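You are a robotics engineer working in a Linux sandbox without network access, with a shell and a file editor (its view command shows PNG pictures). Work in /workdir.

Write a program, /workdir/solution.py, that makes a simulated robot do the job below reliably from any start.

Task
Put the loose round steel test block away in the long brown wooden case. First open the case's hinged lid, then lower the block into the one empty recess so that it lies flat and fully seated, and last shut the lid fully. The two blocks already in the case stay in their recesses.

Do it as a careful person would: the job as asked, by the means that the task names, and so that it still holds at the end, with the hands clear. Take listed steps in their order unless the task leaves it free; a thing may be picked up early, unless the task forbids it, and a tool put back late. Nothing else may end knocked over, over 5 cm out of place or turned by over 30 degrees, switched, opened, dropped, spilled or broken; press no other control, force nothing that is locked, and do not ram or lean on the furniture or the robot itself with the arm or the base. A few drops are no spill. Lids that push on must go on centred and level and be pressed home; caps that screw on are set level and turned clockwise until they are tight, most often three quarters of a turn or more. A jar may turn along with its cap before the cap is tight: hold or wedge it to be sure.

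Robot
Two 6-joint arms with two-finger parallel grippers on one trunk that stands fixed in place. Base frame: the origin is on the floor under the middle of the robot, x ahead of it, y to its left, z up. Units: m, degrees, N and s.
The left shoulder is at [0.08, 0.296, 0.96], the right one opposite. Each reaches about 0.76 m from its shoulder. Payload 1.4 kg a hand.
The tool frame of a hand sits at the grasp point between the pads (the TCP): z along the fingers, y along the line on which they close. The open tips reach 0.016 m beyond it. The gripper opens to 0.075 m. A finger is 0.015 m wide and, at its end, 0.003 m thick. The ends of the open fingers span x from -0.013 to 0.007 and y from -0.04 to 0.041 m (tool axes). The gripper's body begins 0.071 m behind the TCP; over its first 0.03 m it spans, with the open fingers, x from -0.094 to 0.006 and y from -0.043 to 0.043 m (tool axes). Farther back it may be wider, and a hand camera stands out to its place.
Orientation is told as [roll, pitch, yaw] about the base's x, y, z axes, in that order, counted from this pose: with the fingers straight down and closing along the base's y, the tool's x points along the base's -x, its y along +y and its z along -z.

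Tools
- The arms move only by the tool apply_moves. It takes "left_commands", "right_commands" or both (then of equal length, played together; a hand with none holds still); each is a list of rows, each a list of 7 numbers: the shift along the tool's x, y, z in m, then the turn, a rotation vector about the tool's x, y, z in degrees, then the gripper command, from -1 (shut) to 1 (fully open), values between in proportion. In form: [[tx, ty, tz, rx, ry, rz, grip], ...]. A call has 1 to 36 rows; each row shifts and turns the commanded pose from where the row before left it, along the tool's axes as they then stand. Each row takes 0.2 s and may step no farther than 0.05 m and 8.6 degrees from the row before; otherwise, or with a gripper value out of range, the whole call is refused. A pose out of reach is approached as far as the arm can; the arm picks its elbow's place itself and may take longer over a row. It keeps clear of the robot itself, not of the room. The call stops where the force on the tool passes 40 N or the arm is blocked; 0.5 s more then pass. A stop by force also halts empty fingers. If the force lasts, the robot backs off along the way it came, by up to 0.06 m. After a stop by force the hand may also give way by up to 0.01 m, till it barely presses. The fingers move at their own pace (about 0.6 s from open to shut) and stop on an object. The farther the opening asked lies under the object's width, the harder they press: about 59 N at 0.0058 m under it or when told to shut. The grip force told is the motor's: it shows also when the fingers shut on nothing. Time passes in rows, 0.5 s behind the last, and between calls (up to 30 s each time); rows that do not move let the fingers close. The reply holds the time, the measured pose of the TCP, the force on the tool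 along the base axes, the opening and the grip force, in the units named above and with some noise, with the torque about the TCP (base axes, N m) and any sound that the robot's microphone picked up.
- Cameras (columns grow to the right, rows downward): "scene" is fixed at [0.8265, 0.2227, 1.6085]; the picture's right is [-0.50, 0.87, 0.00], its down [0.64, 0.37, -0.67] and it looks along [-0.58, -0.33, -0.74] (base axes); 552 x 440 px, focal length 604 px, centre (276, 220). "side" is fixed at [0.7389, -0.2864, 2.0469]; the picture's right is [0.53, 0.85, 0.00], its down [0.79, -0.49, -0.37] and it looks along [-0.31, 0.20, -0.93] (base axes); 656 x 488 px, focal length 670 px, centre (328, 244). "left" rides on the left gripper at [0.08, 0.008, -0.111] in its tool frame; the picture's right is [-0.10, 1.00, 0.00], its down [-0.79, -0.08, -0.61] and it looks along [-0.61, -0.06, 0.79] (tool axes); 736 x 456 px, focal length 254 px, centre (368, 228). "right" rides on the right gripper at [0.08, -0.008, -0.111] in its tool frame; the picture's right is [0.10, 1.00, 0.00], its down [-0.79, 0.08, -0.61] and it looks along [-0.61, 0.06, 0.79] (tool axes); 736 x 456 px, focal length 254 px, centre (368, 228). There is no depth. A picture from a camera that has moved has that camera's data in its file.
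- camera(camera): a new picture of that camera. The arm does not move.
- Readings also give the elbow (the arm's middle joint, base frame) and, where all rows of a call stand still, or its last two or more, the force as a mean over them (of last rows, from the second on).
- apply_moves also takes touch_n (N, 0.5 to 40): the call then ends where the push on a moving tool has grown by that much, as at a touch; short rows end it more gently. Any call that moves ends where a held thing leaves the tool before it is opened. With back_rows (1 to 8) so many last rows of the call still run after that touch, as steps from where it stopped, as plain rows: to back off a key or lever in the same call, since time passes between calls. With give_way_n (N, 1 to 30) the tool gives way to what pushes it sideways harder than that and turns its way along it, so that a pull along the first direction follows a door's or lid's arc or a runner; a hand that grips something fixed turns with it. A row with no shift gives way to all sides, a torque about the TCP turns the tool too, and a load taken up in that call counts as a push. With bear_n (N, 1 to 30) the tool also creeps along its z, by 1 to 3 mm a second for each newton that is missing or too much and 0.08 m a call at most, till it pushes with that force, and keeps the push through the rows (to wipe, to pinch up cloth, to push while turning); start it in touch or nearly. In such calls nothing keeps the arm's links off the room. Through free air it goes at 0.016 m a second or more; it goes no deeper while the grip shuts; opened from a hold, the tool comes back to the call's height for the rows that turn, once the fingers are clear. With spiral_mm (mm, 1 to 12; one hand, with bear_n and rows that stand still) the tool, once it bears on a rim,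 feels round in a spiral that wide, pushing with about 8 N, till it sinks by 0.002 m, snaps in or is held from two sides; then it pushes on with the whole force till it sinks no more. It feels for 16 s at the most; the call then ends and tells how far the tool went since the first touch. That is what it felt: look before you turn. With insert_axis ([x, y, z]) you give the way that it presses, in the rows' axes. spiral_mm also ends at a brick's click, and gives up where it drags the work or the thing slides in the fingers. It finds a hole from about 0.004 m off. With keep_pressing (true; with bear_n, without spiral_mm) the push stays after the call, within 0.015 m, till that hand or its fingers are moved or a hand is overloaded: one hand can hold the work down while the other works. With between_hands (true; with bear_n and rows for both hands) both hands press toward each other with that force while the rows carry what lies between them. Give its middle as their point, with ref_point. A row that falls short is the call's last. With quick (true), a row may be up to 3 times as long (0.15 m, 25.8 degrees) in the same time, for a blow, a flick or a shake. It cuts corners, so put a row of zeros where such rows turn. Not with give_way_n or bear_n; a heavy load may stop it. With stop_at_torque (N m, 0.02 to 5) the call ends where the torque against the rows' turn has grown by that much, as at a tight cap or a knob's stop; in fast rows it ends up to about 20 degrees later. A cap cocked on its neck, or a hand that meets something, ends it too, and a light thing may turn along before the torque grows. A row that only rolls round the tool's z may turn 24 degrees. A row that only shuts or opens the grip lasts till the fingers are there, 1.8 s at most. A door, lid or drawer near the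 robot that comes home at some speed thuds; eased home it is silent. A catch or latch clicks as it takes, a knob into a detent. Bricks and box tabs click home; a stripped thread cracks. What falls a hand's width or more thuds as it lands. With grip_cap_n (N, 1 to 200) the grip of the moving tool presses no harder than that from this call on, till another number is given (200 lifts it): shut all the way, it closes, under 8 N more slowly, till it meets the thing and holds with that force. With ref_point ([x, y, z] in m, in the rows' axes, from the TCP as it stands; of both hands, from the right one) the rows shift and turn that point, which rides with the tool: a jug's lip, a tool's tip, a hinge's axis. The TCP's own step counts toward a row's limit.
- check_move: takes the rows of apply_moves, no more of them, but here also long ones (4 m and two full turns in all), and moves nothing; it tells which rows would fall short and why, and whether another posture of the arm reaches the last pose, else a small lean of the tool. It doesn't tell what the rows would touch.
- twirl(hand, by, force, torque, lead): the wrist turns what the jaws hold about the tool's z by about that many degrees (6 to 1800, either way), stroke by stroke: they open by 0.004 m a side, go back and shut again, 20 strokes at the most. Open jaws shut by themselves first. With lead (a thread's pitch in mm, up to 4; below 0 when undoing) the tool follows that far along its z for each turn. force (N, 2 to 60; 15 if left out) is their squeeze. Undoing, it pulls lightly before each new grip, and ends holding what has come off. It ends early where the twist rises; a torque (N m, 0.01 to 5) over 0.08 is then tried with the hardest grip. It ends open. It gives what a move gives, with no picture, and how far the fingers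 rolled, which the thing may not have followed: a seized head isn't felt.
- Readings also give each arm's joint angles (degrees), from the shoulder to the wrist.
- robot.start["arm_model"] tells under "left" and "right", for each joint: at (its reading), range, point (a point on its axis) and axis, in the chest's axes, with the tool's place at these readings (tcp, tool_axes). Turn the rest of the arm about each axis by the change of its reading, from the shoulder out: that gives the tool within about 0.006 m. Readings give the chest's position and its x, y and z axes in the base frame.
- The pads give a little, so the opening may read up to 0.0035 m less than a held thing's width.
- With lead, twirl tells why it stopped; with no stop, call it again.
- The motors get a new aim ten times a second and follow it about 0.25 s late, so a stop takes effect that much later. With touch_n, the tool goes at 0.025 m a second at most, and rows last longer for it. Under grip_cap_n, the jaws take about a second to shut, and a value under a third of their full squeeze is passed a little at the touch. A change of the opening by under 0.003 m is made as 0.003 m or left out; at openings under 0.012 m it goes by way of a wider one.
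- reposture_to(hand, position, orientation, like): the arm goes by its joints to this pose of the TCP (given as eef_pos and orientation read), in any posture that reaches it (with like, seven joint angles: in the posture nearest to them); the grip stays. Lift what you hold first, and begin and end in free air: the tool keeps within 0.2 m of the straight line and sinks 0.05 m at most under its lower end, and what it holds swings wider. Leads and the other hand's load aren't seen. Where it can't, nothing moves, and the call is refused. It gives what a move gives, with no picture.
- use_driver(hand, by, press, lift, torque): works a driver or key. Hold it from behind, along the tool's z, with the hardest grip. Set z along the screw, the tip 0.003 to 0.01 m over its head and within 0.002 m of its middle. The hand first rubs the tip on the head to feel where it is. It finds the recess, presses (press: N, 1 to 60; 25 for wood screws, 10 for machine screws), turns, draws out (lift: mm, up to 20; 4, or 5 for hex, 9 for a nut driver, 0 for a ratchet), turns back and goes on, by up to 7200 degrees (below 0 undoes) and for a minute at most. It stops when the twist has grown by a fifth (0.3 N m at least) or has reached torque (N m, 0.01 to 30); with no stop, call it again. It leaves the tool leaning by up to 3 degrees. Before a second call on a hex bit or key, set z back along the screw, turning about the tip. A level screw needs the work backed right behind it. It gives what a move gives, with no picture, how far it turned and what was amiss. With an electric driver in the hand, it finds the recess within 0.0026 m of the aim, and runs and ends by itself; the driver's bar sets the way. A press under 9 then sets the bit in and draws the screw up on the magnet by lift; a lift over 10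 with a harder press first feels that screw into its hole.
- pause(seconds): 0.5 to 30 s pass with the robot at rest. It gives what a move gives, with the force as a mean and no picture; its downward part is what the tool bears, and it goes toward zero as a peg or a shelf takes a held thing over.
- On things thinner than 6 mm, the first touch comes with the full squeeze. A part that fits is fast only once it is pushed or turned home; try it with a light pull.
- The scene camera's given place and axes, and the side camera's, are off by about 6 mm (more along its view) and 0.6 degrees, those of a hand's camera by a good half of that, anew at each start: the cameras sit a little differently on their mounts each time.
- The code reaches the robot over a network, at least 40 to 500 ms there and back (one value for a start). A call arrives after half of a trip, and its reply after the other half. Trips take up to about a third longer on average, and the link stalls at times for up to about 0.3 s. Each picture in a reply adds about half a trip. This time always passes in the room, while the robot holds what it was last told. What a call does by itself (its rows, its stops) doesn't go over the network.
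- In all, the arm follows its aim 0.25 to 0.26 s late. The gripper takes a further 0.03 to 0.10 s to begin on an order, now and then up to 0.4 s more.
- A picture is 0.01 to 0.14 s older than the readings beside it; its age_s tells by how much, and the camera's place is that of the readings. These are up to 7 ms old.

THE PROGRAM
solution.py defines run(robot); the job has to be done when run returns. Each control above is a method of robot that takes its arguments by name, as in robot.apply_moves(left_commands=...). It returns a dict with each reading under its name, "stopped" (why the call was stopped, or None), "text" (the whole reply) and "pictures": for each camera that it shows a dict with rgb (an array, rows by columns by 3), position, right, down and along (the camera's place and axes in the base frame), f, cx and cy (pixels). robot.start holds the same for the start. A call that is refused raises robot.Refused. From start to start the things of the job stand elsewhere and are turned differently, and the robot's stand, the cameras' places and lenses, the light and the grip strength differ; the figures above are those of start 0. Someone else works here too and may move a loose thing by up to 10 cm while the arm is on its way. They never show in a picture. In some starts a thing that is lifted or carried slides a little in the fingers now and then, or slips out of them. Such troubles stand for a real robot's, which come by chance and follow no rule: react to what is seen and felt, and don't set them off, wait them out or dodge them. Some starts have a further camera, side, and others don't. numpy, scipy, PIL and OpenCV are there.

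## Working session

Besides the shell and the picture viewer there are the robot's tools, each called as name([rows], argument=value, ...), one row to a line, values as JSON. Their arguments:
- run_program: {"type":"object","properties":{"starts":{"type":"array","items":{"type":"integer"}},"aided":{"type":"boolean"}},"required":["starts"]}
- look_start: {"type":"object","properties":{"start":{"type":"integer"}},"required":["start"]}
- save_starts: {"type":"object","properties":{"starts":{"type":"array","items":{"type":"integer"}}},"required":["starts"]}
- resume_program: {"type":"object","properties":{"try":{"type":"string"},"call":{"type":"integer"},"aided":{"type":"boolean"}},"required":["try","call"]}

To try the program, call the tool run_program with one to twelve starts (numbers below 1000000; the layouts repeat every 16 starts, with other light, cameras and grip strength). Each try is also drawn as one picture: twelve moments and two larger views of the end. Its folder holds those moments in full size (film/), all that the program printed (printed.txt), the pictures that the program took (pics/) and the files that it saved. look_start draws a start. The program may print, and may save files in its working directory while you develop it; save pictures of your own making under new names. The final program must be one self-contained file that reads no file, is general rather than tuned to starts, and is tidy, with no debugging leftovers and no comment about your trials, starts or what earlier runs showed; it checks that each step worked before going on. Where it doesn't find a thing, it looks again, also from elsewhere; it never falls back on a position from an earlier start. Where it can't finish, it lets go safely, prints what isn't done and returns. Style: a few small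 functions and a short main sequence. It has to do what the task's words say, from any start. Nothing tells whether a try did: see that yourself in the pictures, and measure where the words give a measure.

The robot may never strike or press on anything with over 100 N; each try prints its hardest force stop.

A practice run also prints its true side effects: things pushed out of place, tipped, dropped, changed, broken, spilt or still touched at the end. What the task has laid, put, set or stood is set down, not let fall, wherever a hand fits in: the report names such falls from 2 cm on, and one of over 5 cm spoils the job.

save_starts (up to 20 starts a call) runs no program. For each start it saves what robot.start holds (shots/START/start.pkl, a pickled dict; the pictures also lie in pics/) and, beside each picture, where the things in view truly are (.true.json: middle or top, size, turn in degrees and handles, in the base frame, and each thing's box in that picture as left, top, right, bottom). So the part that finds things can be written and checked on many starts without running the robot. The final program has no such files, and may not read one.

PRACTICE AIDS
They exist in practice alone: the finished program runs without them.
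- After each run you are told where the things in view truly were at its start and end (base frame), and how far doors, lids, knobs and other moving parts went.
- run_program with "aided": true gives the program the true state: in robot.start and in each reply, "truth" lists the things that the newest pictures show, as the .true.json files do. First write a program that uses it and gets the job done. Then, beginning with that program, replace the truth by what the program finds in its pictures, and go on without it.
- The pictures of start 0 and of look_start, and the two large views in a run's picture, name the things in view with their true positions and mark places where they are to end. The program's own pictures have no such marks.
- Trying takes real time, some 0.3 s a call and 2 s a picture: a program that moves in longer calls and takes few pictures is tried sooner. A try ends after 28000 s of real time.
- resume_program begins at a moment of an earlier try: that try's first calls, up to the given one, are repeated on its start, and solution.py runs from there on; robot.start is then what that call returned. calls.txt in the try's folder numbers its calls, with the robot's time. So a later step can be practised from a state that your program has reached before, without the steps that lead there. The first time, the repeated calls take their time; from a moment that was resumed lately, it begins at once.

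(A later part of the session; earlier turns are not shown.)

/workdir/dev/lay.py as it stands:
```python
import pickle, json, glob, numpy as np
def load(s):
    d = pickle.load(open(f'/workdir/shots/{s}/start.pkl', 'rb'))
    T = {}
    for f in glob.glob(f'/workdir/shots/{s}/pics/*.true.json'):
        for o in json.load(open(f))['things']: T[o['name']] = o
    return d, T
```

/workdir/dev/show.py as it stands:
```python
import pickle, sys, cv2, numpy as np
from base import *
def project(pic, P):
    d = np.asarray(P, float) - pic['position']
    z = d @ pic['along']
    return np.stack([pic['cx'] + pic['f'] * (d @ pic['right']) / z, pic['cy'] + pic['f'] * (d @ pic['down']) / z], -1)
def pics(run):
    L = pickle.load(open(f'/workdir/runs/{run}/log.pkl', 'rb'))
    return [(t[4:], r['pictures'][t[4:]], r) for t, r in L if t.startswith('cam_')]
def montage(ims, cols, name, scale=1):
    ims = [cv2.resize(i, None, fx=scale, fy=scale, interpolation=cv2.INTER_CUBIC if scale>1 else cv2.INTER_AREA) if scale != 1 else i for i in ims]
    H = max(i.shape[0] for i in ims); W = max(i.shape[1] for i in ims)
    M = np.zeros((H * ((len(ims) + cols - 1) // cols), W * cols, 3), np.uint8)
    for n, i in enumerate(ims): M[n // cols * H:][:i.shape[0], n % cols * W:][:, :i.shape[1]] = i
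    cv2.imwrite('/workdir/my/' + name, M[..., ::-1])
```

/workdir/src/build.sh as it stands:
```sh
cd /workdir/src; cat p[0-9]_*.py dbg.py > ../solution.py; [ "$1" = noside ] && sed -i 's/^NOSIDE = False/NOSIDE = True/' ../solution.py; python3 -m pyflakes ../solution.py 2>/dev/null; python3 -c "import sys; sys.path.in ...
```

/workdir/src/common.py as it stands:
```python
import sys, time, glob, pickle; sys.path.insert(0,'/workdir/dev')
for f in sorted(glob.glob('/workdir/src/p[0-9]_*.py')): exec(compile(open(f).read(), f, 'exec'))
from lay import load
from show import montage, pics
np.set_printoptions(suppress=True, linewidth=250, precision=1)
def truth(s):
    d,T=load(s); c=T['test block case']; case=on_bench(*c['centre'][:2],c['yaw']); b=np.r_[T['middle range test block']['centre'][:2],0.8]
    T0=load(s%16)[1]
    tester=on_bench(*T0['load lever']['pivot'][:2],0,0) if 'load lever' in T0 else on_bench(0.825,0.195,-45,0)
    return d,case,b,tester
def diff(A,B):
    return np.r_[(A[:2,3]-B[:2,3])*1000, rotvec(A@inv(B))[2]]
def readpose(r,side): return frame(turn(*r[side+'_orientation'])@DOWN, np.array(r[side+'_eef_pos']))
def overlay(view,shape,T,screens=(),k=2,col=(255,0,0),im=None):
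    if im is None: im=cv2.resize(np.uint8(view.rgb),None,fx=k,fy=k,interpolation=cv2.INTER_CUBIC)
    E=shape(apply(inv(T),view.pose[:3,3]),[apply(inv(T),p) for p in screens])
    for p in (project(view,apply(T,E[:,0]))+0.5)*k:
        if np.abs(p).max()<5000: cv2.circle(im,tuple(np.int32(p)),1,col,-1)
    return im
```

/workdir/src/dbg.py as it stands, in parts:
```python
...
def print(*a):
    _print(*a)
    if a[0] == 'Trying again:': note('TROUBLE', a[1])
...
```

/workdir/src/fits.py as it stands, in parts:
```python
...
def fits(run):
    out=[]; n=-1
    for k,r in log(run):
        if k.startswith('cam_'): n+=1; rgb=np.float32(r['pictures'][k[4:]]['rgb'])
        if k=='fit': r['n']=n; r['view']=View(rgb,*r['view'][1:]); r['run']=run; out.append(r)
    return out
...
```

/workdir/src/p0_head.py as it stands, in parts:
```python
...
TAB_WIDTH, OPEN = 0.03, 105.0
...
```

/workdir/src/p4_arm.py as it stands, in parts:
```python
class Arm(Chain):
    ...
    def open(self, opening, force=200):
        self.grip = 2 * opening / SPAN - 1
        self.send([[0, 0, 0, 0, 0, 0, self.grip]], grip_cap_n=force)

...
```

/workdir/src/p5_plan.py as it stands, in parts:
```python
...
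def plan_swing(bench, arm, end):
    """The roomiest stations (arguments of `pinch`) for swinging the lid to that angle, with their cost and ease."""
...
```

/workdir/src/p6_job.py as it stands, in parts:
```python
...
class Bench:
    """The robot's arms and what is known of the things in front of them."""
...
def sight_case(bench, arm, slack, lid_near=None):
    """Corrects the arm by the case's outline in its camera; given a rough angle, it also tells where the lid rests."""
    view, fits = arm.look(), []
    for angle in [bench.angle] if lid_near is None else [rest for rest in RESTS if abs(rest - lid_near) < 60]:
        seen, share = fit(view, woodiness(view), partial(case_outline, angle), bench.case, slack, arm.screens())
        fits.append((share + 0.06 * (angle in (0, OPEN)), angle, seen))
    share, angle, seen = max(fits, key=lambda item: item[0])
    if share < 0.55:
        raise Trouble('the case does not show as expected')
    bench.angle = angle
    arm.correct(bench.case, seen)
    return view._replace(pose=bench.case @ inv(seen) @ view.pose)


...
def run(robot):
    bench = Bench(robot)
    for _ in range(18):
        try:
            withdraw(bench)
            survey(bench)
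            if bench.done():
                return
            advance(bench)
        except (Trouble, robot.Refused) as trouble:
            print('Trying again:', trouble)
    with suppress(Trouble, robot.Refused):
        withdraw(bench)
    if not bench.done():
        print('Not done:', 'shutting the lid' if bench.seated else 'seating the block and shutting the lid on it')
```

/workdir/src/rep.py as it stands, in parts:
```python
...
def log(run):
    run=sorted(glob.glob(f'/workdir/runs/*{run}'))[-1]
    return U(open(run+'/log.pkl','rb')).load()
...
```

View /workdir/my/rep.png

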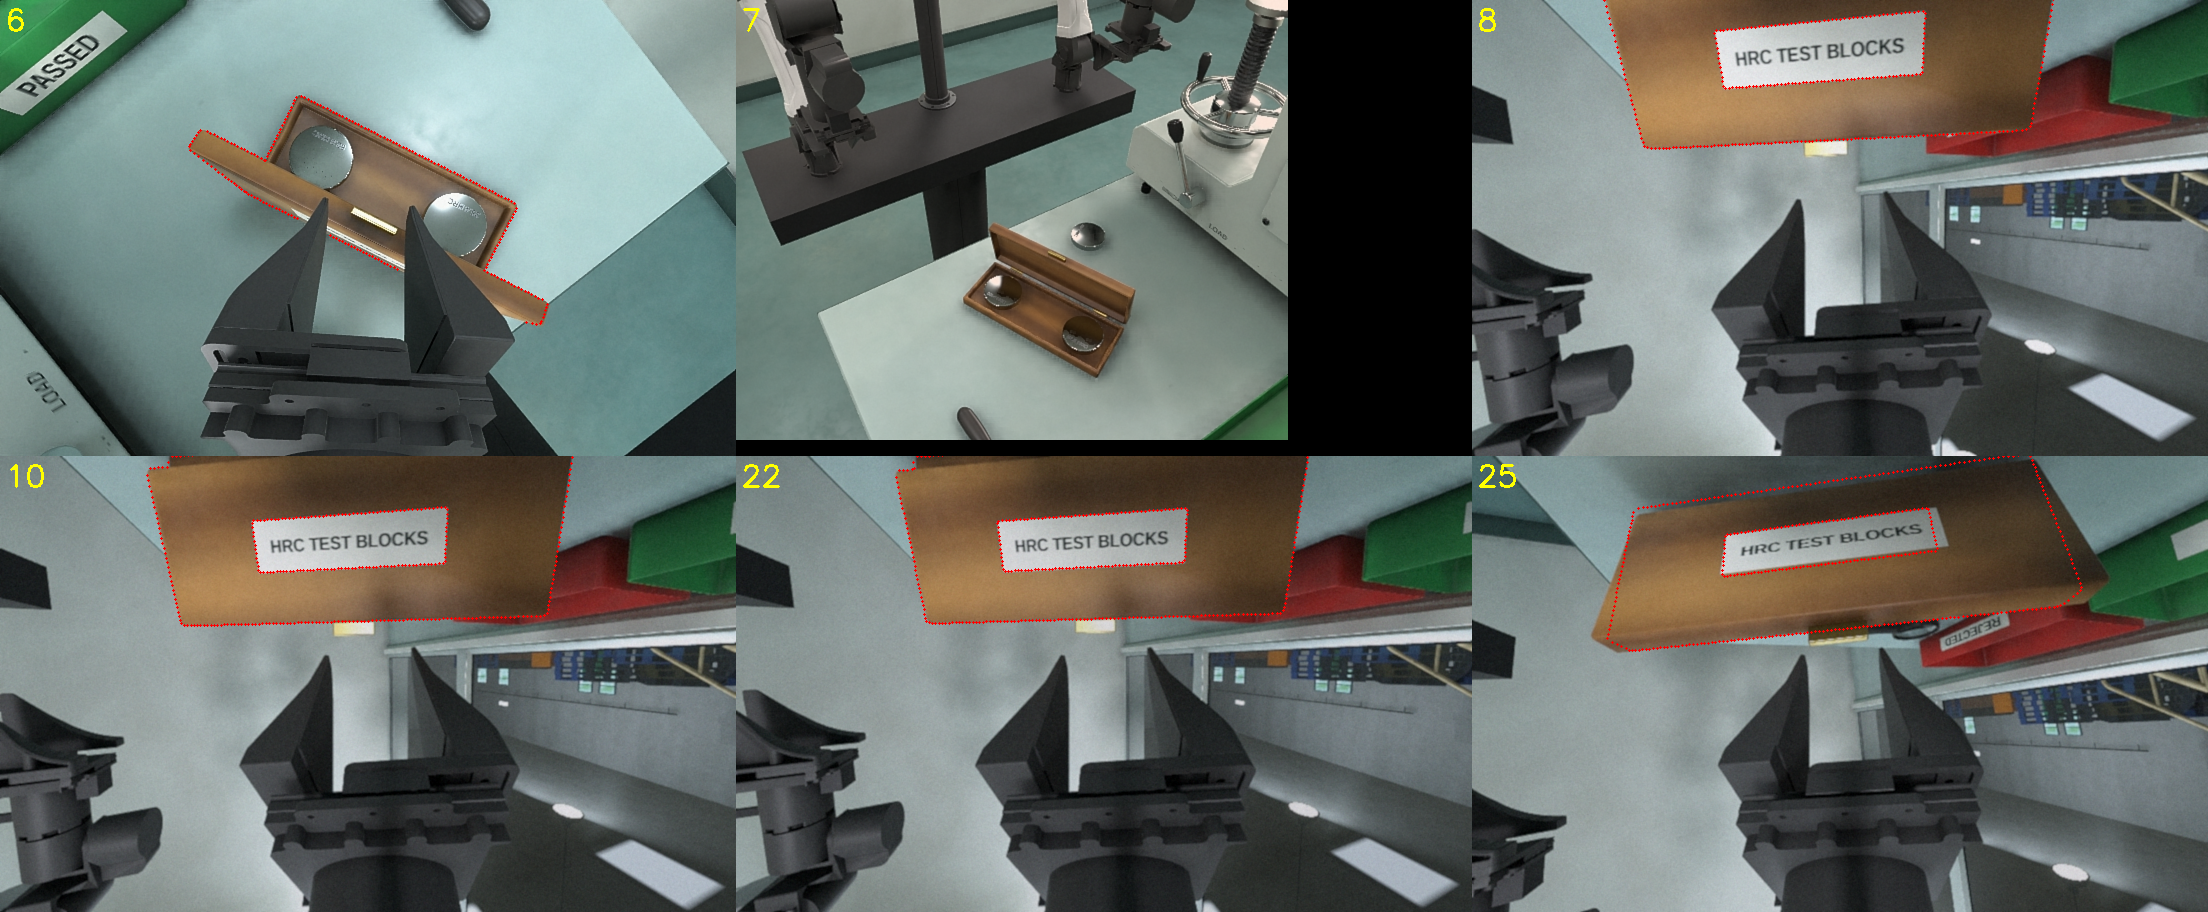

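```bash
cd /workdir/src; cat > t_x.py <<'E'
from rep import *
import sys
for run in sorted(glob.glob('/workdir/runs/0[23]*_start*')):
    if int(run.split('/')[-1][:3])<23: continue
    n=-1; F={}
    for k,r in log(run.split('/')[-1]):
        n+=k.startswith('cam_')
        if k=='fit' and r['kind']=='case': F.setdefault(n,[]).append((r['ang'],round(float(r['share']),2)))
    for n,f in F.items():
        b=max(f,key=lambda x:x[1]+0.06*(x[0] in (0,105)))
        if len(f)>1 and b[0] not in (0,105): print(run[14:],n,' '.join(f'{a:.0f}:{s}' for a,s in f))
E
python3 t_x.py
```

```text
023_start202 7 74:0.51 78:0.59 82:0.88 86:0.83 90:0.71 105:0.51
023_start202 10 74:0.6 78:0.88 82:0.89 86:0.93 90:0.89 105:0.13
023_start202 13 74:0.79 78:0.81 82:0.9 86:0.93 90:0.82 105:0.26
025_start330 6 74:0.89 78:0.98 82:0.69 86:0.72 90:0.7 105:0.47
025_start330 8 74:0.9 78:0.94 82:0.95 86:0.69 90:0.57 105:0.33
025_start330 10 74:0.88 78:0.89 82:0.92 86:0.9 90:0.7 105:0.33
026_start410 11 74:0.92 78:1.0 82:0.64 86:0.76 90:0.73 105:0.52
026_start410 14 74:0.89 78:0.9 82:0.9 86:0.82 90:0.54 105:0.42
026_start410 17 74:0.86 78:0.86 82:0.87 86:0.84 90:0.45 105:0.33
026_start410 42 74:0.42 78:0.49 82:0.89 86:0.98 90:0.76 105:0.54
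026_start410 45 74:0.45 78:0.79 82:0.85 86:0.87 90:0.88 105:0.29
026_start410 48 74:0.67 78:0.78 82:0.86 86:0.87 90:0.87 105:0.32
030_start490 6 74:0.57 78:0.97 82:0.94 86:0.72 90:0.39 105:0.45
030_start490 8 74:0.85 78:0.89 82:0.94 86:0.94 90:0.59 105:0.46
030_start490 10 74:0.8 78:0.95 82:0.94 86:0.93 90:0.58 105:0.41
030_start490 12 74:0.83 78:0.92 82:0.93 86:0.95 90:0.61 105:0.46
030_start490 14 74:0.77 78:0.92 82:0.91 86:0.92 90:0.7 105:0.39
030_start490 16 74:0.82 78:0.9 82:0.92 86:0.95 90:0.6 105:0.46
030_start490 18 74:0.79 78:0.93 82:0.93 86:0.93 90:0.78 105:0.38
030_start490 20 74:0.82 78:0.89 82:0.94 86:0.95 90:0.6 105:0.47
030_start490 22 74:0.8 78:0.92 82:0.92 86:0.92 90:0.55 105:0.4
```

```bash
cd /workdir/src; python3 - <<'E'
s=open('p6_job.py').read()
a="        fits.append((share + 0.06 * (angle in (0, OPEN)), angle, seen))\n"
assert a in s
s=s.replace(a,"""        favour = 0.1 if angle == lid_near else 0.06 * (angle in (0, OPEN))  # from behind, near angles look alike
        fits.append((share + favour, angle, seen))
""")
open('p6_job.py','w').write(s)
E
sh build.sh noside
```

```text
(no output)
```

run_program(starts=[490,506,501,522])

```text
start 490: the program ran to its end; ended at 294 s after 134 calls; force stops 0; side effects: none; picture: runs/031_start490/film.png
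truly, at the start (base frame, m): block case lid middle [0.553, -0.11, 0.828], turned to -0.0 degrees (shut 0.0, open 105.0); middle range test block middle [0.454, 0.065, 0.806], turned -63.0 degrees; block case top [0.553, -0.11, 0.807], turned 25.0 degrees; load lever middle [0.516, 0.211, 0.942], turned to -0.0 degrees (shut 0.0, open 60.0); handwheel middle [0.475, 0.35, 1.009], turned to -0.0 degrees (shut -1350.0, open 1560.0); anvil middle [0.478, 0.35, 1.129], slid to -0.0 (shut -0.03, open 0.035); test block case middle [0.553, -0.11, 0.808], turned 25.0 degrees
truly, at the end (base frame, m): block case lid middle [0.555, -0.108, 0.828], turned to -0.0 degrees (shut 0.0, open 105.0); middle range test block middle [0.556, -0.104, 0.813], turned 25.0 degrees; block case top [0.555, -0.107, 0.807], turned 24.0 degrees; handwheel middle [0.475, 0.35, 1.009], turned to -0.0 degrees (shut -1350.0, open 1560.0); anvil middle [0.478, 0.35, 1.129], slid to -0.0 (shut -0.03, open 0.035); load lever middle [0.516, 0.211, 0.942], turned to -0.0 degrees (shut 0.0, open 60.0)
truly, parts that move: block case lid turns from 0 (shut) to 105 (open) degrees: -0 at the start, -0 to 105 on the way, -0 at the end; load lever turns from 0 (shut) to 60 (open) degrees: -0 at the start, -0 to -0 on the way, -0 at the end; handwheel turns from -1350 (shut) to 1560 (open) degrees: -0 at the start, -0 to -0 on the way, -0 at the end; anvil slides from -30 (shut) to 35 (open) mm: -0 at the start, -0 to -0 on the way, -0 at the end
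Trying again: stopped in row 7 (right hand): the held thing left the tool; the commanded pose is now the measured one
Trying again: stopped in row 36 (right hand): the held thing left the tool; the commanded pose is now the measured one
t 294.3

start 506: the program ran to its end; ended at 275 s after 114 calls; force stops 0; side effects: none; picture: runs/031_start506/film.png
truly, at the start (base frame, m): block case lid middle [0.553, -0.11, 0.828], turned to -0.0 degrees (shut 0.0, open 105.0); middle range test block middle [0.454, 0.065, 0.806], turned -63.0 degrees; block case top [0.553, -0.11, 0.807], turned 25.0 degrees; handwheel middle [0.475, 0.35, 1.009], turned to -0.0 degrees (shut -1350.0, open 1560.0); anvil middle [0.478, 0.35, 1.129], slid to -0.0 (shut -0.03, open 0.035); load lever middle [0.516, 0.211, 0.942], turned to -0.0 degrees (shut 0.0, open 60.0); test block case middle [0.553, -0.11, 0.808], turned 25.0 degrees; load dial middle [0.5, 0.222, 1.41], turned to 60.0 degrees (shut -60.0, open 60.0)
truly, at the end (base frame, m): block case lid middle [0.555, -0.108, 0.828], turned to -0.0 degrees (shut 0.0, open 105.0); middle range test block middle [0.555, -0.11, 0.813], turned 22.0 degrees; block case top [0.555, -0.108, 0.807], turned 24.0 degrees; handwheel middle [0.475, 0.35, 1.009], turned to -0.0 degrees (shut -1350.0, open 1560.0); anvil middle [0.478, 0.35, 1.129], slid to -0.0 (shut -0.03, open 0.035); load lever middle [0.516, 0.211, 0.942], turned to -0.0 degrees (shut 0.0, open 60.0); test block case middle [0.555, -0.108, 0.808], turned 24.0 degrees
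truly, parts that move: block case lid turns from 0 (shut) to 105 (open) degrees: -0 at the start, -0 to 105 on the way, -0 at the end; handwheel turns from -1350 (shut) to 1560 (open) degrees: -0 at the start, -0 to -0 on the way, -0 at the end; anvil slides from -30 (shut) to 35 (open) mm: -0 at the start, -0 to -0 on the way, -0 at the end; load lever turns from 0 (shut) to 60 (open) degrees: -0 at the start, -0 to -0 on the way, -0 at the end; load dial turns from -60 (shut) to 60 (open) degrees: 60 at the start, 60 to 60 on the way, 60 at the end
Trying again: stopped in row 36 (right hand): the held thing left the tool; the commanded pose is now the measured one
t 274.2

start 501: the program ran to its end; ended at 236 s after 98 calls; force stops 0; side effects: none; picture: runs/031_start501/film.png
truly, at the start (base frame, m): block case lid middle [0.631, 0.015, 0.828], turned to -0.0 degrees (shut 0.0, open 105.0); middle range test block middle [0.441, -0.043, 0.806], turned 119.0 degrees; block case top [0.631, 0.015, 0.807], turned -143.0 degrees; load lever middle [0.516, 0.211, 0.942], turned to -0.0 degrees (shut 0.0, open 60.0); handwheel middle [0.475, 0.35, 1.009], turned to -0.0 degrees (shut -1350.0, open 1560.0); anvil middle [0.478, 0.35, 1.129], slid to -0.0 (shut -0.03, open 0.035); test block case middle [0.631, 0.015, 0.808], turned -143.0 degrees
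truly, at the end (base frame, m): block case lid middle [0.631, 0.015, 0.828], turned to -0.0 degrees (shut 0.0, open 105.0); middle range test block middle [0.631, 0.017, 0.813], turned 100.0 degrees; block case top [0.631, 0.015, 0.807], turned -143.0 degrees; handwheel middle [0.475, 0.35, 1.009], turned to -0.0 degrees (shut -1350.0, open 1560.0); anvil middle [0.478, 0.35, 1.129], slid to -0.0 (shut -0.03, open 0.035); load lever middle [0.516, 0.211, 0.942], turned to -0.0 degrees (shut 0.0, open 60.0)
truly, parts that move: block case lid turns from 0 (shut) to 105 (open) degrees: -0 at the start, -0 to 105 on the way, -0 at the end; load lever turns from 0 (shut) to 60 (open) degrees: -0 at the start, -0 to -0 on the way, -0 at the end; handwheel turns from -1350 (shut) to 1560 (open) degrees: -0 at the start, -0 to -0 on the way, -0 at the end; anvil slides from -30 (shut) to 35 (open) mm: -0 at the start, -0 to -0 on the way, -0 at the end
Trying again: the block does not show as expected
Trying again: stopped in row 28 (left hand): the held thing left the tool; the commanded pose is now the measured one
t 235.5

start 522: the program ran to its end; ended at 304 s after 137 calls; force stops 0; side effects: none; picture: runs/031_start522/film.png
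truly, at the start (base frame, m): block case lid middle [0.553, -0.11, 0.828], turned to -0.0 degrees (shut 0.0, open 105.0); middle range test block middle [0.454, 0.065, 0.806], turned -63.0 degrees; block case top [0.553, -0.11, 0.807], turned 25.0 degrees; load lever middle [0.516, 0.211, 0.942], turned to -0.0 degrees (shut 0.0, open 60.0); handwheel middle [0.475, 0.35, 1.009], turned to -0.0 degrees (shut -1350.0, open 1560.0); test block case middle [0.553, -0.11, 0.808], turned 25.0 degrees; anvil middle [0.478, 0.35, 1.129], slid to -0.0 (shut -0.03, open 0.035)
truly, at the end (base frame, m): block case lid middle [0.553, -0.11, 0.828], turned to -0.0 degrees (shut 0.0, open 105.0); middle range test block middle [0.552, -0.108, 0.813], turned 19.0 degrees; block case top [0.553, -0.109, 0.807], turned 25.0 degrees; handwheel middle [0.475, 0.35, 1.009], turned to -0.0 degrees (shut -1350.0, open 1560.0); anvil middle [0.478, 0.35, 1.129], slid to -0.0 (shut -0.03, open 0.035); load lever middle [0.516, 0.211, 0.942], turned to -0.0 degrees (shut 0.0, open 60.0); test block case middle [0.553, -0.109, 0.808], turned 25.0 degrees
truly, parts that move: block case lid turns from 0 (shut) to 105 (open) degrees: -0 at the start, -0 to 105 on the way, -0 at the end; load lever turns from 0 (shut) to 60 (open) degrees: -0 at the start, -0 to -0 on the way, -0 at the end; handwheel turns from -1350 (shut) to 1560 (open) degrees: -0 at the start, -0 to -0 on the way, -0 at the end; anvil slides from -30 (shut) to 35 (open) mm: -0 at the start, -0 to -0 on the way, -0 at the end
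Trying again: stopped in row 29 (right hand): the held thing left the tool; the commanded pose is now the measured one
t 304.2
```

```bash
cd /workdir/src; python3 brief.py 031
```

```text
490(10): w0.16 | r0.91t45 | #6 T:LEFT | lid 82.0 | #11 T:LEFT | #23 True [1.6 2.6] nb 1 1 | ~
501(5): w0.08 | w0.23 | l0.91t45 | #10b0.33 | #10 T:the block does not show as | #17 True [-0.1 -2.2] nb 1 1 | ~ | #22 T:LEFT
506(10): w-0.16 | r0.91t45 | lid 78.0 | #6 T:LEFT | #18 True [-0.6 -2.9] nb 1 2 | ~
522(10): w0.16 | r0.91t45 | lid 74.0 | #6 T:LEFT | #18 False [-2.1 -4.5] nb 1 1 | #20 False [-2.2 -4.4] nb 1 2 | #25 True [-1.2 1.1] nb 1 1
```

```bash
cd /workdir/src; cat > t_st.py <<'E'
exec(open('common.py').read())
class R: pass
import types
for s in map(int,sys.argv[1:]):
    d,case,b,tester=truth(s)
    robot=R(); robot.start=d
    bench=Bench(robot); bench.case,bench.tester,bench.angle=case,tester,0.0
    plans=[(*plan_swing(bench,arm,OPEN),arm) for arm in bench.arms]
    for c,st,e,arm in sorted(plans,key=lambda p:p[0])[:1]:
        print(s,arm.side,round(c,2),round(e,2),'flip',st[0,2],'tilt',st[2:-2,3].astype(int),'skew',st[2:-2,4].astype(int),'attack',(st[2:-2,3]+st[2:-2,0]).astype(int)[[0,5,8,11]])
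E
python3 t_st.py $(seq 0 15); python3 rep.py 031_start506 4 5 6 | sed -n 8,22p | cut -c1-150
```

```text
0 right 0.08 1.64 flip 0.0 tilt [50 45 40 35 35 35 35 35 35 35 35 35] skew [0 0 0 0 0 0 0 0 0 0 0 0] attack [ 50  82 111 140]
1 right 0.29 0.85 flip 0.0 tilt [45 45 45 45 45 45 45 50 50 50 50 50] skew [0 0 0 0 0 0 0 0 0 0 0 0] attack [ 45  92 126 155]
2 right 1.38 0.99 flip 180.0 tilt [-20 -20 -20 -20 -15 -15 -15 -15 -15 -15 -15 -15] skew [0 0 0 0 0 0 0 0 0 0 0 0] attack [-20  32  61  90]
3 left 0.16 1.21 flip 0.0 tilt [45 45 45 45 45 45 45 45 45 45 45 45] skew [0 0 0 0 0 0 0 0 0 0 0 0] attack [ 45  92 121 150]
4 left 0.18 1.48 flip 0.0 tilt [45 45 45 45 45 45 45 45 50 50 50 50] skew [0 0 0 0 0 0 0 0 0 0 0 0] attack [ 45  92 126 155]
5 left 2.61 0.33 flip 0.0 tilt [40 25 30 35 40 45 55 60 65 65 65 70] skew [18 12  6  0  0  0  0  0  0  0  0  0] attack [ 40  92 141 175]
6 right 0.45 1.11 flip 0.0 tilt [45 45 45 50 50 55 60 60 60 60 60 60] skew [0 0 0 0 0 0 0 0 0 0 0 0] attack [ 45 102 136 165]
7 right 0.09 1.52 flip 0.0 tilt [45 45 40 40 40 40 35 35 35 35 35 35] skew [0 0 0 0 0 0 0 0 0 0 0 0] attack [ 45  87 111 140]
8 right 0.3 1.23 flip 0.0 tilt [45 45 45 45 45 45 50 50 55 55 55 55] skew [0 0 0 0 0 0 0 0 0 0 0 0] attack [ 45  92 131 160]
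9 right 0.25 1.38 flip 0.0 tilt [45 45 50 50 50 50 50 50 50 50 45 45] skew [0 0 0 0 0 0 0 0 0 0 0 0] attack [ 45  97 126 150]
10 right 2.93 0.56 flip 0.0 tilt [ 20  15  15  15  10   0 -10 -20 -30 -40 -50 -55] skew [-12 -12 -12 -18 -18 -18 -18 -18 -18 -24 -24 -30] attack [20 47 46 50]
11 left 0.25 0.97 flip 0.0 tilt [45 45 45 45 45 45 45 50 50 50 50 50] skew [0 0 0 0 0 0 0 0 0 0 0 0] attack [ 45  92 126 155]
12 right 0.22 1.07 flip 0.0 tilt [45 45 45 45 45 45 45 50 50 50 50 50] skew [0 0 0 0 0 0 0 0 0 0 0 0] attack [ 45  92 126 155]
13 right 0.22 1.39 flip 0.0 tilt [45 45 45 45 50 50 50 50 50 50 50 50] skew [0 0 0 0 0 0 0 0 0 0 0 0] attack [ 45  97 126 155]
14 left 0.53 1.11 flip 0.0 tilt [45 50 55 60 65 65 65 65 65 60 60 55] skew [ 0  0  0  0  0  0  0  0  0  0  0 -6] attack [ 45 112 141 160]
15 right 0.53 1.18 flip 0.0 tilt [45 45 45 45 50 55 55 60 60 60 60 65] skew [0 0 0 0 0 0 0 0 0 0 0 0] attack [ 45 102 136 170]
  grip 0.0499 0.1
plan_route right [0.8 0.8 1.3]
 fit#3 case 0.99 n187 a0.0 [-8.8 12.4 -0.3] [ 1.6 -0.1  1.2]
  move 2 err [ 0.2 -0.6 -0. ] [0.1 0.2 0.1] F [-0.7, 0.5, 0.5]
 fit#4 case 0.95 n196 a0.0 [0.1 0.3 0.1] [0.1 0.1 0.2]
  move 4 err [2.7 0.4 1.8] [ 0.1 -0.6  0.1] F [4.1, -0.5, 3.2]
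 fit#5 case 0.86 n207 a0.0 [-1.   2.2 -0.2] [0.  0.3 0.1]
  move 4 err [ 2.7 -1.3  1.4] [-0.1 -0.5 -0.2] F [1.2, -2.5, 3.3]
  grip 0.0294 15.7
   !! 57.4 stopped in row 36 (right hand): the held thing left the tool; the commanded pose is now the measured one ['stopped in row 36 (right hand): 
  grip 0.0448 0.0
 fit#6 case 0.97 n277 a78.0 [-1.4 -0.  -0.5] [-0.9  0.2 -1.4]
lid 78.0
TROUBLE stopped in row 36 (right hand): the held thing left the tool; the commanded pose is now the measured one
  move 1 err [1.  0.4 3.5] [ 0.6 -0.5  0. ] F [-1.2, -0.9, -1.6]
```

View /workdir/my/rep.png

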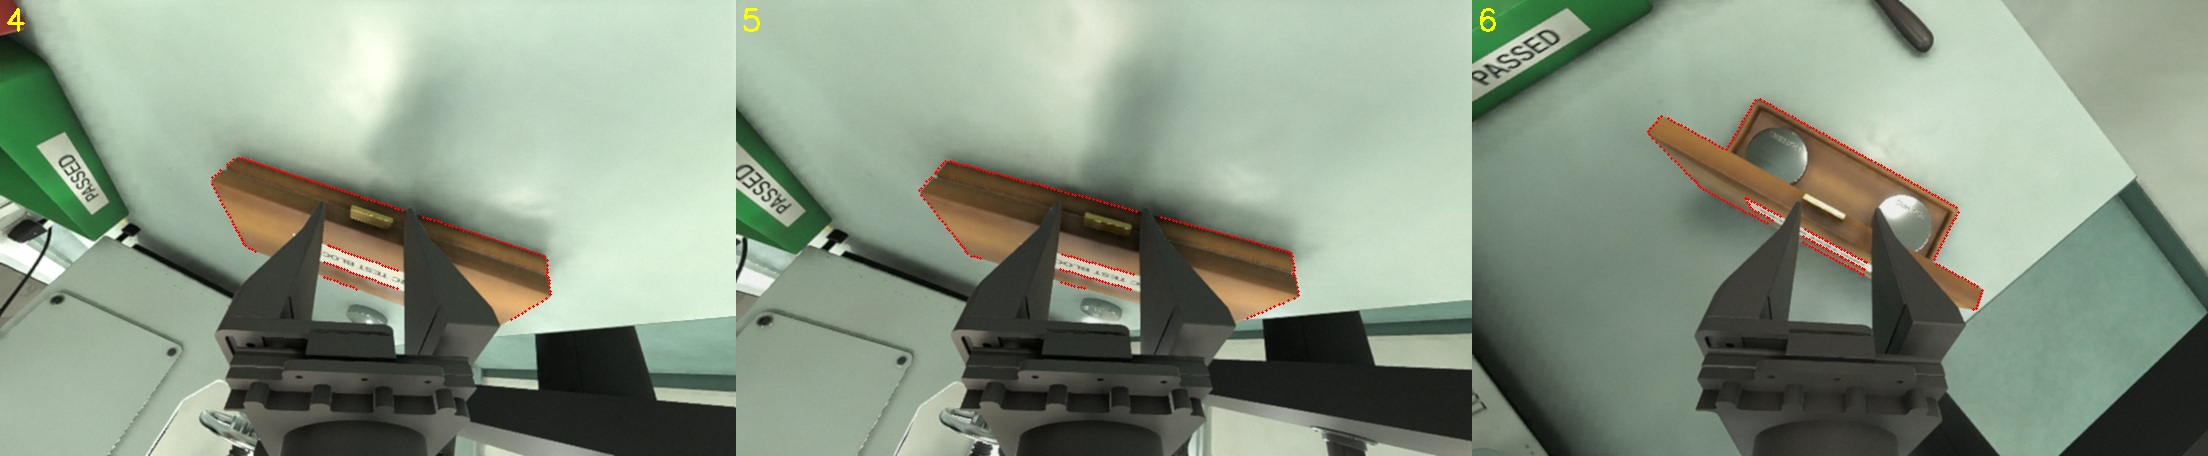

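```bash
cd /workdir/src; sed -i 's/    for _ in range(18):/    for _ in range(24):/' p6_job.py; cat p[0-9]_*.py > ../solution.py; python3 unused.py ../solution.py; cd ..; python3 -c "import solution; print(solution.run)"; grep -n "open(\|pickle\|print(" solution.py | grep -v "arm.open\|def open"; cp solution.py src/bak/final1.py
```

```text
unused global run
120 0 1023
<function run at 0x7fcf42faa980>
1019:            print('Trying again:', trouble)
1023:        print('Not done:', 'shutting the lid' if bench.seated else 'seating the block and shutting the lid on it')
```

run_program(starts=[608,609,610,611,612,613,614,615])

```text
start 608: the program ran to its end; ended at 291 s after 135 calls; force stops 0; side effects: none; picture: runs/032_start608/film.png
truly, at the start (base frame, m): block case lid middle [0.433, -0.206, 0.828], turned to -0.0 degrees (shut 0.0, open 105.0); middle range test block middle [0.406, 0.053, 0.806], turned -10.0 degrees; block case top [0.433, -0.206, 0.807], turned -6.0 degrees; load lever middle [0.466, 0.261, 0.942], turned to -0.0 degrees (shut 0.0, open 60.0); handwheel middle [0.425, 0.4, 1.009], turned to -0.0 degrees (shut -1350.0, open 1560.0); anvil middle [0.428, 0.4, 1.129], slid to -0.0 (shut -0.03, open 0.035); test block case middle [0.433, -0.206, 0.808], turned -6.0 degrees; hardness tester power switch middle [0.328, 0.343, 1.371], turned to 10.0 degrees (shut -10.0, open 10.0); load dial middle [0.45, 0.272, 1.41], turned to 60.0 degrees (shut -60.0, open 60.0); magnifying glass middle [0.67, -0.33, 0.809], turned 5.0 degrees
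truly, at the end (base frame, m): block case lid middle [0.434, -0.205, 0.828], turned to -0.0 degrees (shut 0.0, open 105.0); middle range test block middle [0.435, -0.203, 0.813], turned 61.0 degrees; block case top [0.434, -0.205, 0.807], turned -5.0 degrees; handwheel middle [0.425, 0.4, 1.009], turned to -0.0 degrees (shut -1350.0, open 1560.0); load lever middle [0.466, 0.261, 0.942], turned to -0.0 degrees (shut 0.0, open 60.0); anvil middle [0.428, 0.4, 1.129], slid to -0.0 (shut -0.03, open 0.035); test block case middle [0.434, -0.205, 0.808], turned -5.0 degrees; hardness tester power switch middle [0.328, 0.343, 1.371], turned to 10.0 degrees (shut -10.0, open 10.0)
truly, parts that move: block case lid turns from 0 (shut) to 105 (open) degrees: -0 at the start, -0 to 105 on the way, -0 at the end; load lever turns from 0 (shut) to 60 (open) degrees: -0 at the start, -0 to -0 on the way, -0 at the end; handwheel turns from -1350 (shut) to 1560 (open) degrees: -0 at the start, -0 to -0 on the way, -0 at the end; anvil slides from -30 (shut) to 35 (open) mm: -0 at the start, -0 to -0 on the way, -0 at the end; hardness tester power switch turns from -10 (shut) to 10 (open) degrees: 10 at the start, 10 to 10 on the way, 10 at the end; load dial turns from -60 (shut) to 60 (open) degrees: 60 at the start, 60 to 60 on the way, 60 at the end; diamond indenter slides from 0 (shut) to 5 (open) mm: -0 at the start, -0 to -0 on the way, -0 at the end
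Trying again: stopped in row 6 (right hand): the held thing left the tool; the commanded pose is now the measured one

start 609: the program ran to its end; ended at 227 s after 105 calls; force stops 0; side effects: none; picture: runs/032_start609/film.png
truly, at the start (base frame, m): block case lid middle [0.569, -0.037, 0.828], turned to -0.0 degrees (shut 0.0, open 105.0); middle range test block middle [0.352, 0.025, 0.806], turned 111.0 degrees; block case top [0.569, -0.037, 0.807], turned -79.0 degrees; load lever middle [0.466, 0.261, 0.942], turned to -0.0 degrees (shut 0.0, open 60.0); handwheel middle [0.425, 0.4, 1.009], turned to -0.0 degrees (shut -1350.0, open 1560.0); anvil middle [0.428, 0.4, 1.129], slid to -0.0 (shut -0.03, open 0.035); test block case middle [0.569, -0.037, 0.808], turned -79.0 degrees; magnifying glass middle [0.63, -0.27, 0.809], turned 5.0 degrees
truly, at the end (base frame, m): block case lid middle [0.569, -0.037, 0.828], turned to -0.0 degrees (shut 0.0, open 105.0); middle range test block middle [0.568, -0.039, 0.813], turned 110.0 degrees; block case top [0.569, -0.037, 0.807], turned -80.0 degrees; handwheel middle [0.425, 0.4, 1.009], turned to -0.0 degrees (shut -1350.0, open 1560.0); load lever middle [0.466, 0.261, 0.942], turned to -0.0 degrees (shut 0.0, open 60.0); anvil middle [0.428, 0.4, 1.129], slid to -0.0 (shut -0.03, open 0.035)
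truly, parts that move: block case lid turns from 0 (shut) to 105 (open) degrees: -0 at the start, -0 to 105 on the way, -0 at the end; load lever turns from 0 (shut) to 60 (open) degrees: -0 at the start, -0 to -0 on the way, -0 at the end; handwheel turns from -1350 (shut) to 1560 (open) degrees: -0 at the start, -0 to -0 on the way, -0 at the end; anvil slides from -30 (shut) to 35 (open) mm: -0 at the start, -0 to -0 on the way, -0 at the end
Trying again: stopped in row 14 (right hand): the held thing left the tool; the commanded pose is now the measured one

start 610: the program ran to its end; ended at 232 s after 87 calls; force stops 0; side effects: none; picture: runs/032_start610/film.png
truly, at the start (base frame, m): block case lid middle [0.488, -0.131, 0.828], turned to -0.0 degrees (shut 0.0, open 105.0); middle range test block middle [0.581, 0.139, 0.806], turned 115.0 degrees; block case top [0.487, -0.131, 0.807], turned 130.0 degrees; magnifying glass middle [0.531, -0.346, 0.809], turned -40.0 degrees
truly, at the end (base frame, m): block case lid middle [0.488, -0.131, 0.828], turned to -0.0 degrees (shut 0.0, open 105.0); middle range test block middle [0.488, -0.131, 0.813], turned 66.0 degrees; block case top [0.487, -0.131, 0.807], turned 130.0 degrees; high range test block middle [0.439, -0.073, 0.813], turned 130.0 degrees; test block case middle [0.487, -0.131, 0.808], turned 130.0 degrees; low range test block middle [0.535, -0.189, 0.813], turned 130.0 degrees; magnifying glass middle [0.531, -0.346, 0.809], turned -40.0 degrees
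truly, parts that move: block case lid turns from 0 (shut) to 105 (open) degrees: -0 at the start, -0 to 105 on the way, -0 at the end; load lever turns from 0 (shut) to 60 (open) degrees: -0 at the start, -0 to -0 on the way, -0 at the end; handwheel turns from -1350 (shut) to 1560 (open) degrees: -0 at the start, -0 to -0 on the way, -0 at the end; anvil slides from -30 (shut) to 35 (open) mm: -0 at the start, -0 to -0 on the way, -0 at the end

start 611: the program ran to its end; ended at 217 s after 96 calls; force stops 0; side effects: none; picture: runs/032_start611/film.png
truly, at the start (base frame, m): block case lid middle [0.492, -0.015, 0.828], turned to -0.0 degrees (shut 0.0, open 105.0); middle range test block middle [0.36, -0.046, 0.806], turned 9.0 degrees; block case top [0.492, -0.015, 0.807], turned -103.0 degrees; load lever middle [0.466, 0.161, 0.942], turned to -0.0 degrees (shut 0.0, open 60.0); handwheel middle [0.425, 0.3, 1.009], turned to -0.0 degrees (shut -1350.0, open 1560.0); anvil middle [0.428, 0.3, 1.129], slid to -0.0 (shut -0.03, open 0.035); test block case middle [0.492, -0.015, 0.808], turned -103.0 degrees; hardness tester power switch middle [0.328, 0.243, 1.371], turned to 10.0 degrees (shut -10.0, open 10.0)
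truly, at the end (base frame, m): block case lid middle [0.492, -0.015, 0.828], turned to -0.0 degrees (shut 0.0, open 105.0); middle range test block middle [0.492, -0.011, 0.813], turned -4.0 degrees; block case top [0.492, -0.015, 0.807], turned -103.0 degrees; handwheel middle [0.425, 0.3, 1.009], turned to -0.0 degrees (shut -1350.0, open 1560.0); anvil middle [0.428, 0.3, 1.129], slid to -0.0 (shut -0.03, open 0.035); load lever middle [0.466, 0.161, 0.942], turned to -0.0 degrees (shut 0.0, open 60.0); hardness tester power switch middle [0.328, 0.243, 1.371], turned to 10.0 degrees (shut -10.0, open 10.0); test block case middle [0.492, -0.015, 0.808], turned -103.0 degrees; waste beaker middle [0.485, 0.604, 0.831], turned -140.0 degrees
truly, parts that move: block case lid turns from 0 (shut) to 105 (open) degrees: -0 at the start, -0 to 105 on the way, -0 at the end; load lever turns from 0 (shut) to 60 (open) degrees: -0 at the start, -0 to -0 on the way, -0 at the end; handwheel turns from -1350 (shut) to 1560 (open) degrees: -0 at the start, -0 to -0 on the way, -0 at the end; anvil slides from -30 (shut) to 35 (open) mm: -0 at the start, -0 to -0 on the way, -0 at the end; hardness tester power switch turns from -10 (shut) to 10 (open) degrees: 10 at the start, 10 to 10 on the way, 10 at the end

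start 612: the program ran to its end; ended at 203 s after 90 calls; force stops 0; side effects: none; picture: runs/032_start612/film.png
truly, at the start (base frame, m): block case lid middle [0.582, 0.173, 0.828], turned to -0.0 degrees (shut 0.0, open 105.0); middle range test block middle [0.358, 0.079, 0.806], turned 68.0 degrees; block case top [0.582, 0.173, 0.807], turned -70.0 degrees; load lever middle [0.466, 0.311, 0.942], turned to -0.0 degrees (shut 0.0, open 60.0); handwheel middle [0.424, 0.45, 1.009], turned to -0.0 degrees (shut -1350.0, open 1560.0); anvil middle [0.428, 0.45, 1.129], slid to -0.0 (shut -0.03, open 0.035); magnifying glass middle [0.67, -0.169, 0.809], turned 5.0 degrees; test block case middle [0.582, 0.173, 0.808], turned -70.0 degrees
truly, at the end (base frame, m): block case lid middle [0.582, 0.173, 0.828], turned to -0.0 degrees (shut 0.0, open 105.0); block case top [0.582, 0.173, 0.807], turned -70.0 degrees; handwheel middle [0.424, 0.45, 1.009], turned to -0.0 degrees (shut -1350.0, open 1560.0); load lever middle [0.466, 0.311, 0.942], turned to -0.0 degrees (shut 0.0, open 60.0); anvil middle [0.428, 0.45, 1.129], slid to -0.0 (shut -0.03, open 0.035); test block case middle [0.582, 0.173, 0.808], turned -70.0 degrees
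truly, parts that move: block case lid turns from 0 (shut) to 105 (open) degrees: -0 at the start, -0 to 105 on the way, -0 at the end; load lever turns from 0 (shut) to 60 (open) degrees: -0 at the start, -0 to -0 on the way, -0 at the end; handwheel turns from -1350 (shut) to 1560 (open) degrees: -0 at the start, -0 to -0 on the way, -0 at the end; anvil slides from -30 (shut) to 35 (open) mm: -0 at the start, -0 to -0 on the way, -0 at the end; spare wall switch turns from 0 (shut) to 10 (open) degrees: -0 at the start, -0 to -0 on the way, -0 at the end

start 613: the program ran to its end; ended at 223 s after 92 calls; force stops 0; side effects: none; picture: runs/032_start613/film.png
truly, at the start (base frame, m): block case lid middle [0.631, 0.015, 0.828], turned to -0.0 degrees (shut 0.0, open 105.0); middle range test block middle [0.441, -0.043, 0.806], turned 119.0 degrees; block case top [0.631, 0.015, 0.807], turned -143.0 degrees; load lever middle [0.516, 0.211, 0.942], turned to -0.0 degrees (shut 0.0, open 60.0); handwheel middle [0.475, 0.35, 1.009], turned to -0.0 degrees (shut -1350.0, open 1560.0); anvil middle [0.478, 0.35, 1.129], slid to -0.0 (shut -0.03, open 0.035); test block case middle [0.631, 0.015, 0.808], turned -143.0 degrees
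truly, at the end (base frame, m): block case lid middle [0.631, 0.015, 0.828], turned to -0.0 degrees (shut 0.0, open 105.0); block case top [0.631, 0.015, 0.807], turned -143.0 degrees; handwheel middle [0.475, 0.35, 1.009], turned to -0.0 degrees (shut -1350.0, open 1560.0); anvil middle [0.478, 0.35, 1.129], slid to -0.0 (shut -0.03, open 0.035); load lever middle [0.516, 0.211, 0.942], turned to -0.0 degrees (shut 0.0, open 60.0)
truly, parts that move: block case lid turns from 0 (shut) to 105 (open) degrees: -0 at the start, -0 to 105 on the way, -0 at the end; load lever turns from 0 (shut) to 60 (open) degrees: -0 at the start, -0 to -0 on the way, -0 at the end; handwheel turns from -1350 (shut) to 1560 (open) degrees: -0 at the start, -0 to -0 on the way, -0 at the end; anvil slides from -30 (shut) to 35 (open) mm: -0 at the start, -0 to -0 on the way, -0 at the end
Trying again: stopped in row 14 (left hand): the held thing left the tool; the commanded pose is now the measured one

start 614: the program ran to its end; ended at 211 s after 100 calls; force stops 0; side effects: none; picture: runs/032_start614/film.png
truly, at the start (base frame, m): block case lid middle [0.602, -0.068, 0.828], turned to -0.0 degrees (shut 0.0, open 105.0); middle range test block middle [0.389, 0.005, 0.806], turned -111.0 degrees; block case top [0.602, -0.068, 0.807], turned -31.0 degrees; handwheel middle [0.475, 0.35, 1.009], turned to -0.0 degrees (shut -1350.0, open 1560.0); anvil middle [0.478, 0.35, 1.129], slid to -0.0 (shut -0.03, open 0.035); load lever middle [0.516, 0.211, 0.942], turned to -0.0 degrees (shut 0.0, open 60.0); test block case middle [0.602, -0.068, 0.808], turned -31.0 degrees
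truly, at the end (base frame, m): block case lid middle [0.602, -0.068, 0.828], turned to -0.0 degrees (shut 0.0, open 105.0); middle range test block middle [0.602, -0.07, 0.813], turned -90.0 degrees; block case top [0.602, -0.068, 0.807], turned -31.0 degrees; handwheel middle [0.475, 0.35, 1.009], turned to -0.0 degrees (shut -1350.0, open 1560.0); anvil middle [0.478, 0.35, 1.129], slid to -0.0 (shut -0.03, open 0.035); load lever middle [0.516, 0.211, 0.942], turned to -0.0 degrees (shut 0.0, open 60.0)
truly, parts that move: block case lid turns from 0 (shut) to 105 (open) degrees: -0 at the start, -0 to 105 on the way, -0 at the end; handwheel turns from -1350 (shut) to 1560 (open) degrees: -0 at the start, -0 to -0 on the way, -0 at the end; anvil slides from -30 (shut) to 35 (open) mm: -0 at the start, -0 to -0 on the way, -0 at the end; load lever turns from 0 (shut) to 60 (open) degrees: -0 at the start, -0 to -0 on the way, -0 at the end; diamond indenter slides from 0 (shut) to 5 (open) mm: -0 at the start, -0 to -0 on the way, -0 at the end
Trying again: the block does not show as expected

start 615: the program ran to its end; ended at 186 s after 74 calls; force stops 0; side effects: none; picture: runs/032_start615/film.png
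truly, at the start (base frame, m): block case lid middle [0.422, -0.196, 0.828], turned to -0.0 degrees (shut 0.0, open 105.0); middle range test block middle [0.409, -0.025, 0.806], turned -176.0 degrees; block case top [0.422, -0.196, 0.807], turned -4.0 degrees; handwheel middle [0.425, 0.35, 1.009], turned to -0.0 degrees (shut -1350.0, open 1560.0); anvil middle [0.428, 0.35, 1.129], slid to -0.0 (shut -0.03, open 0.035); test block case middle [0.422, -0.196, 0.808], turned -4.0 degrees; load lever middle [0.466, 0.211, 0.942], turned to -0.0 degrees (shut 0.0, open 60.0); waste beaker middle [0.485, 0.654, 0.831], turned -140.0 degrees; water beaker middle [0.491, 0.716, 0.831], turned -138.0 degrees; bottle cap middle [0.497, 0.77, 0.888], turned -98.0 degrees; chrome electrolyte bottle middle [0.497, 0.77, 0.847], turned -98.0 degrees
truly, at the end (base frame, m): block case lid middle [0.422, -0.196, 0.828], turned to -0.0 degrees (shut 0.0, open 105.0); middle range test block middle [0.421, -0.196, 0.813], turned -120.0 degrees; block case top [0.422, -0.196, 0.807], turned -4.0 degrees; handwheel middle [0.425, 0.35, 1.009], turned to -0.0 degrees (shut -1350.0, open 1560.0); load lever middle [0.466, 0.211, 0.942], turned to -0.0 degrees (shut 0.0, open 60.0); test block case middle [0.422, -0.196, 0.808], turned -4.0 degrees
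truly, parts that move: block case lid turns from 0 (shut) to 105 (open) degrees: -0 at the start, -0 to 105 on the way, -0 at the end; handwheel turns from -1350 (shut) to 1560 (open) degrees: -0 at the start, -0 to -0 on the way, -0 at the end; anvil slides from -30 (shut) to 35 (open) mm: -0 at the start, -0 to -0 on the way, -0 at the end; load lever turns from 0 (shut) to 60 (open) degrees: -0 at the start, -0 to -0 on the way, -0 at the end
```

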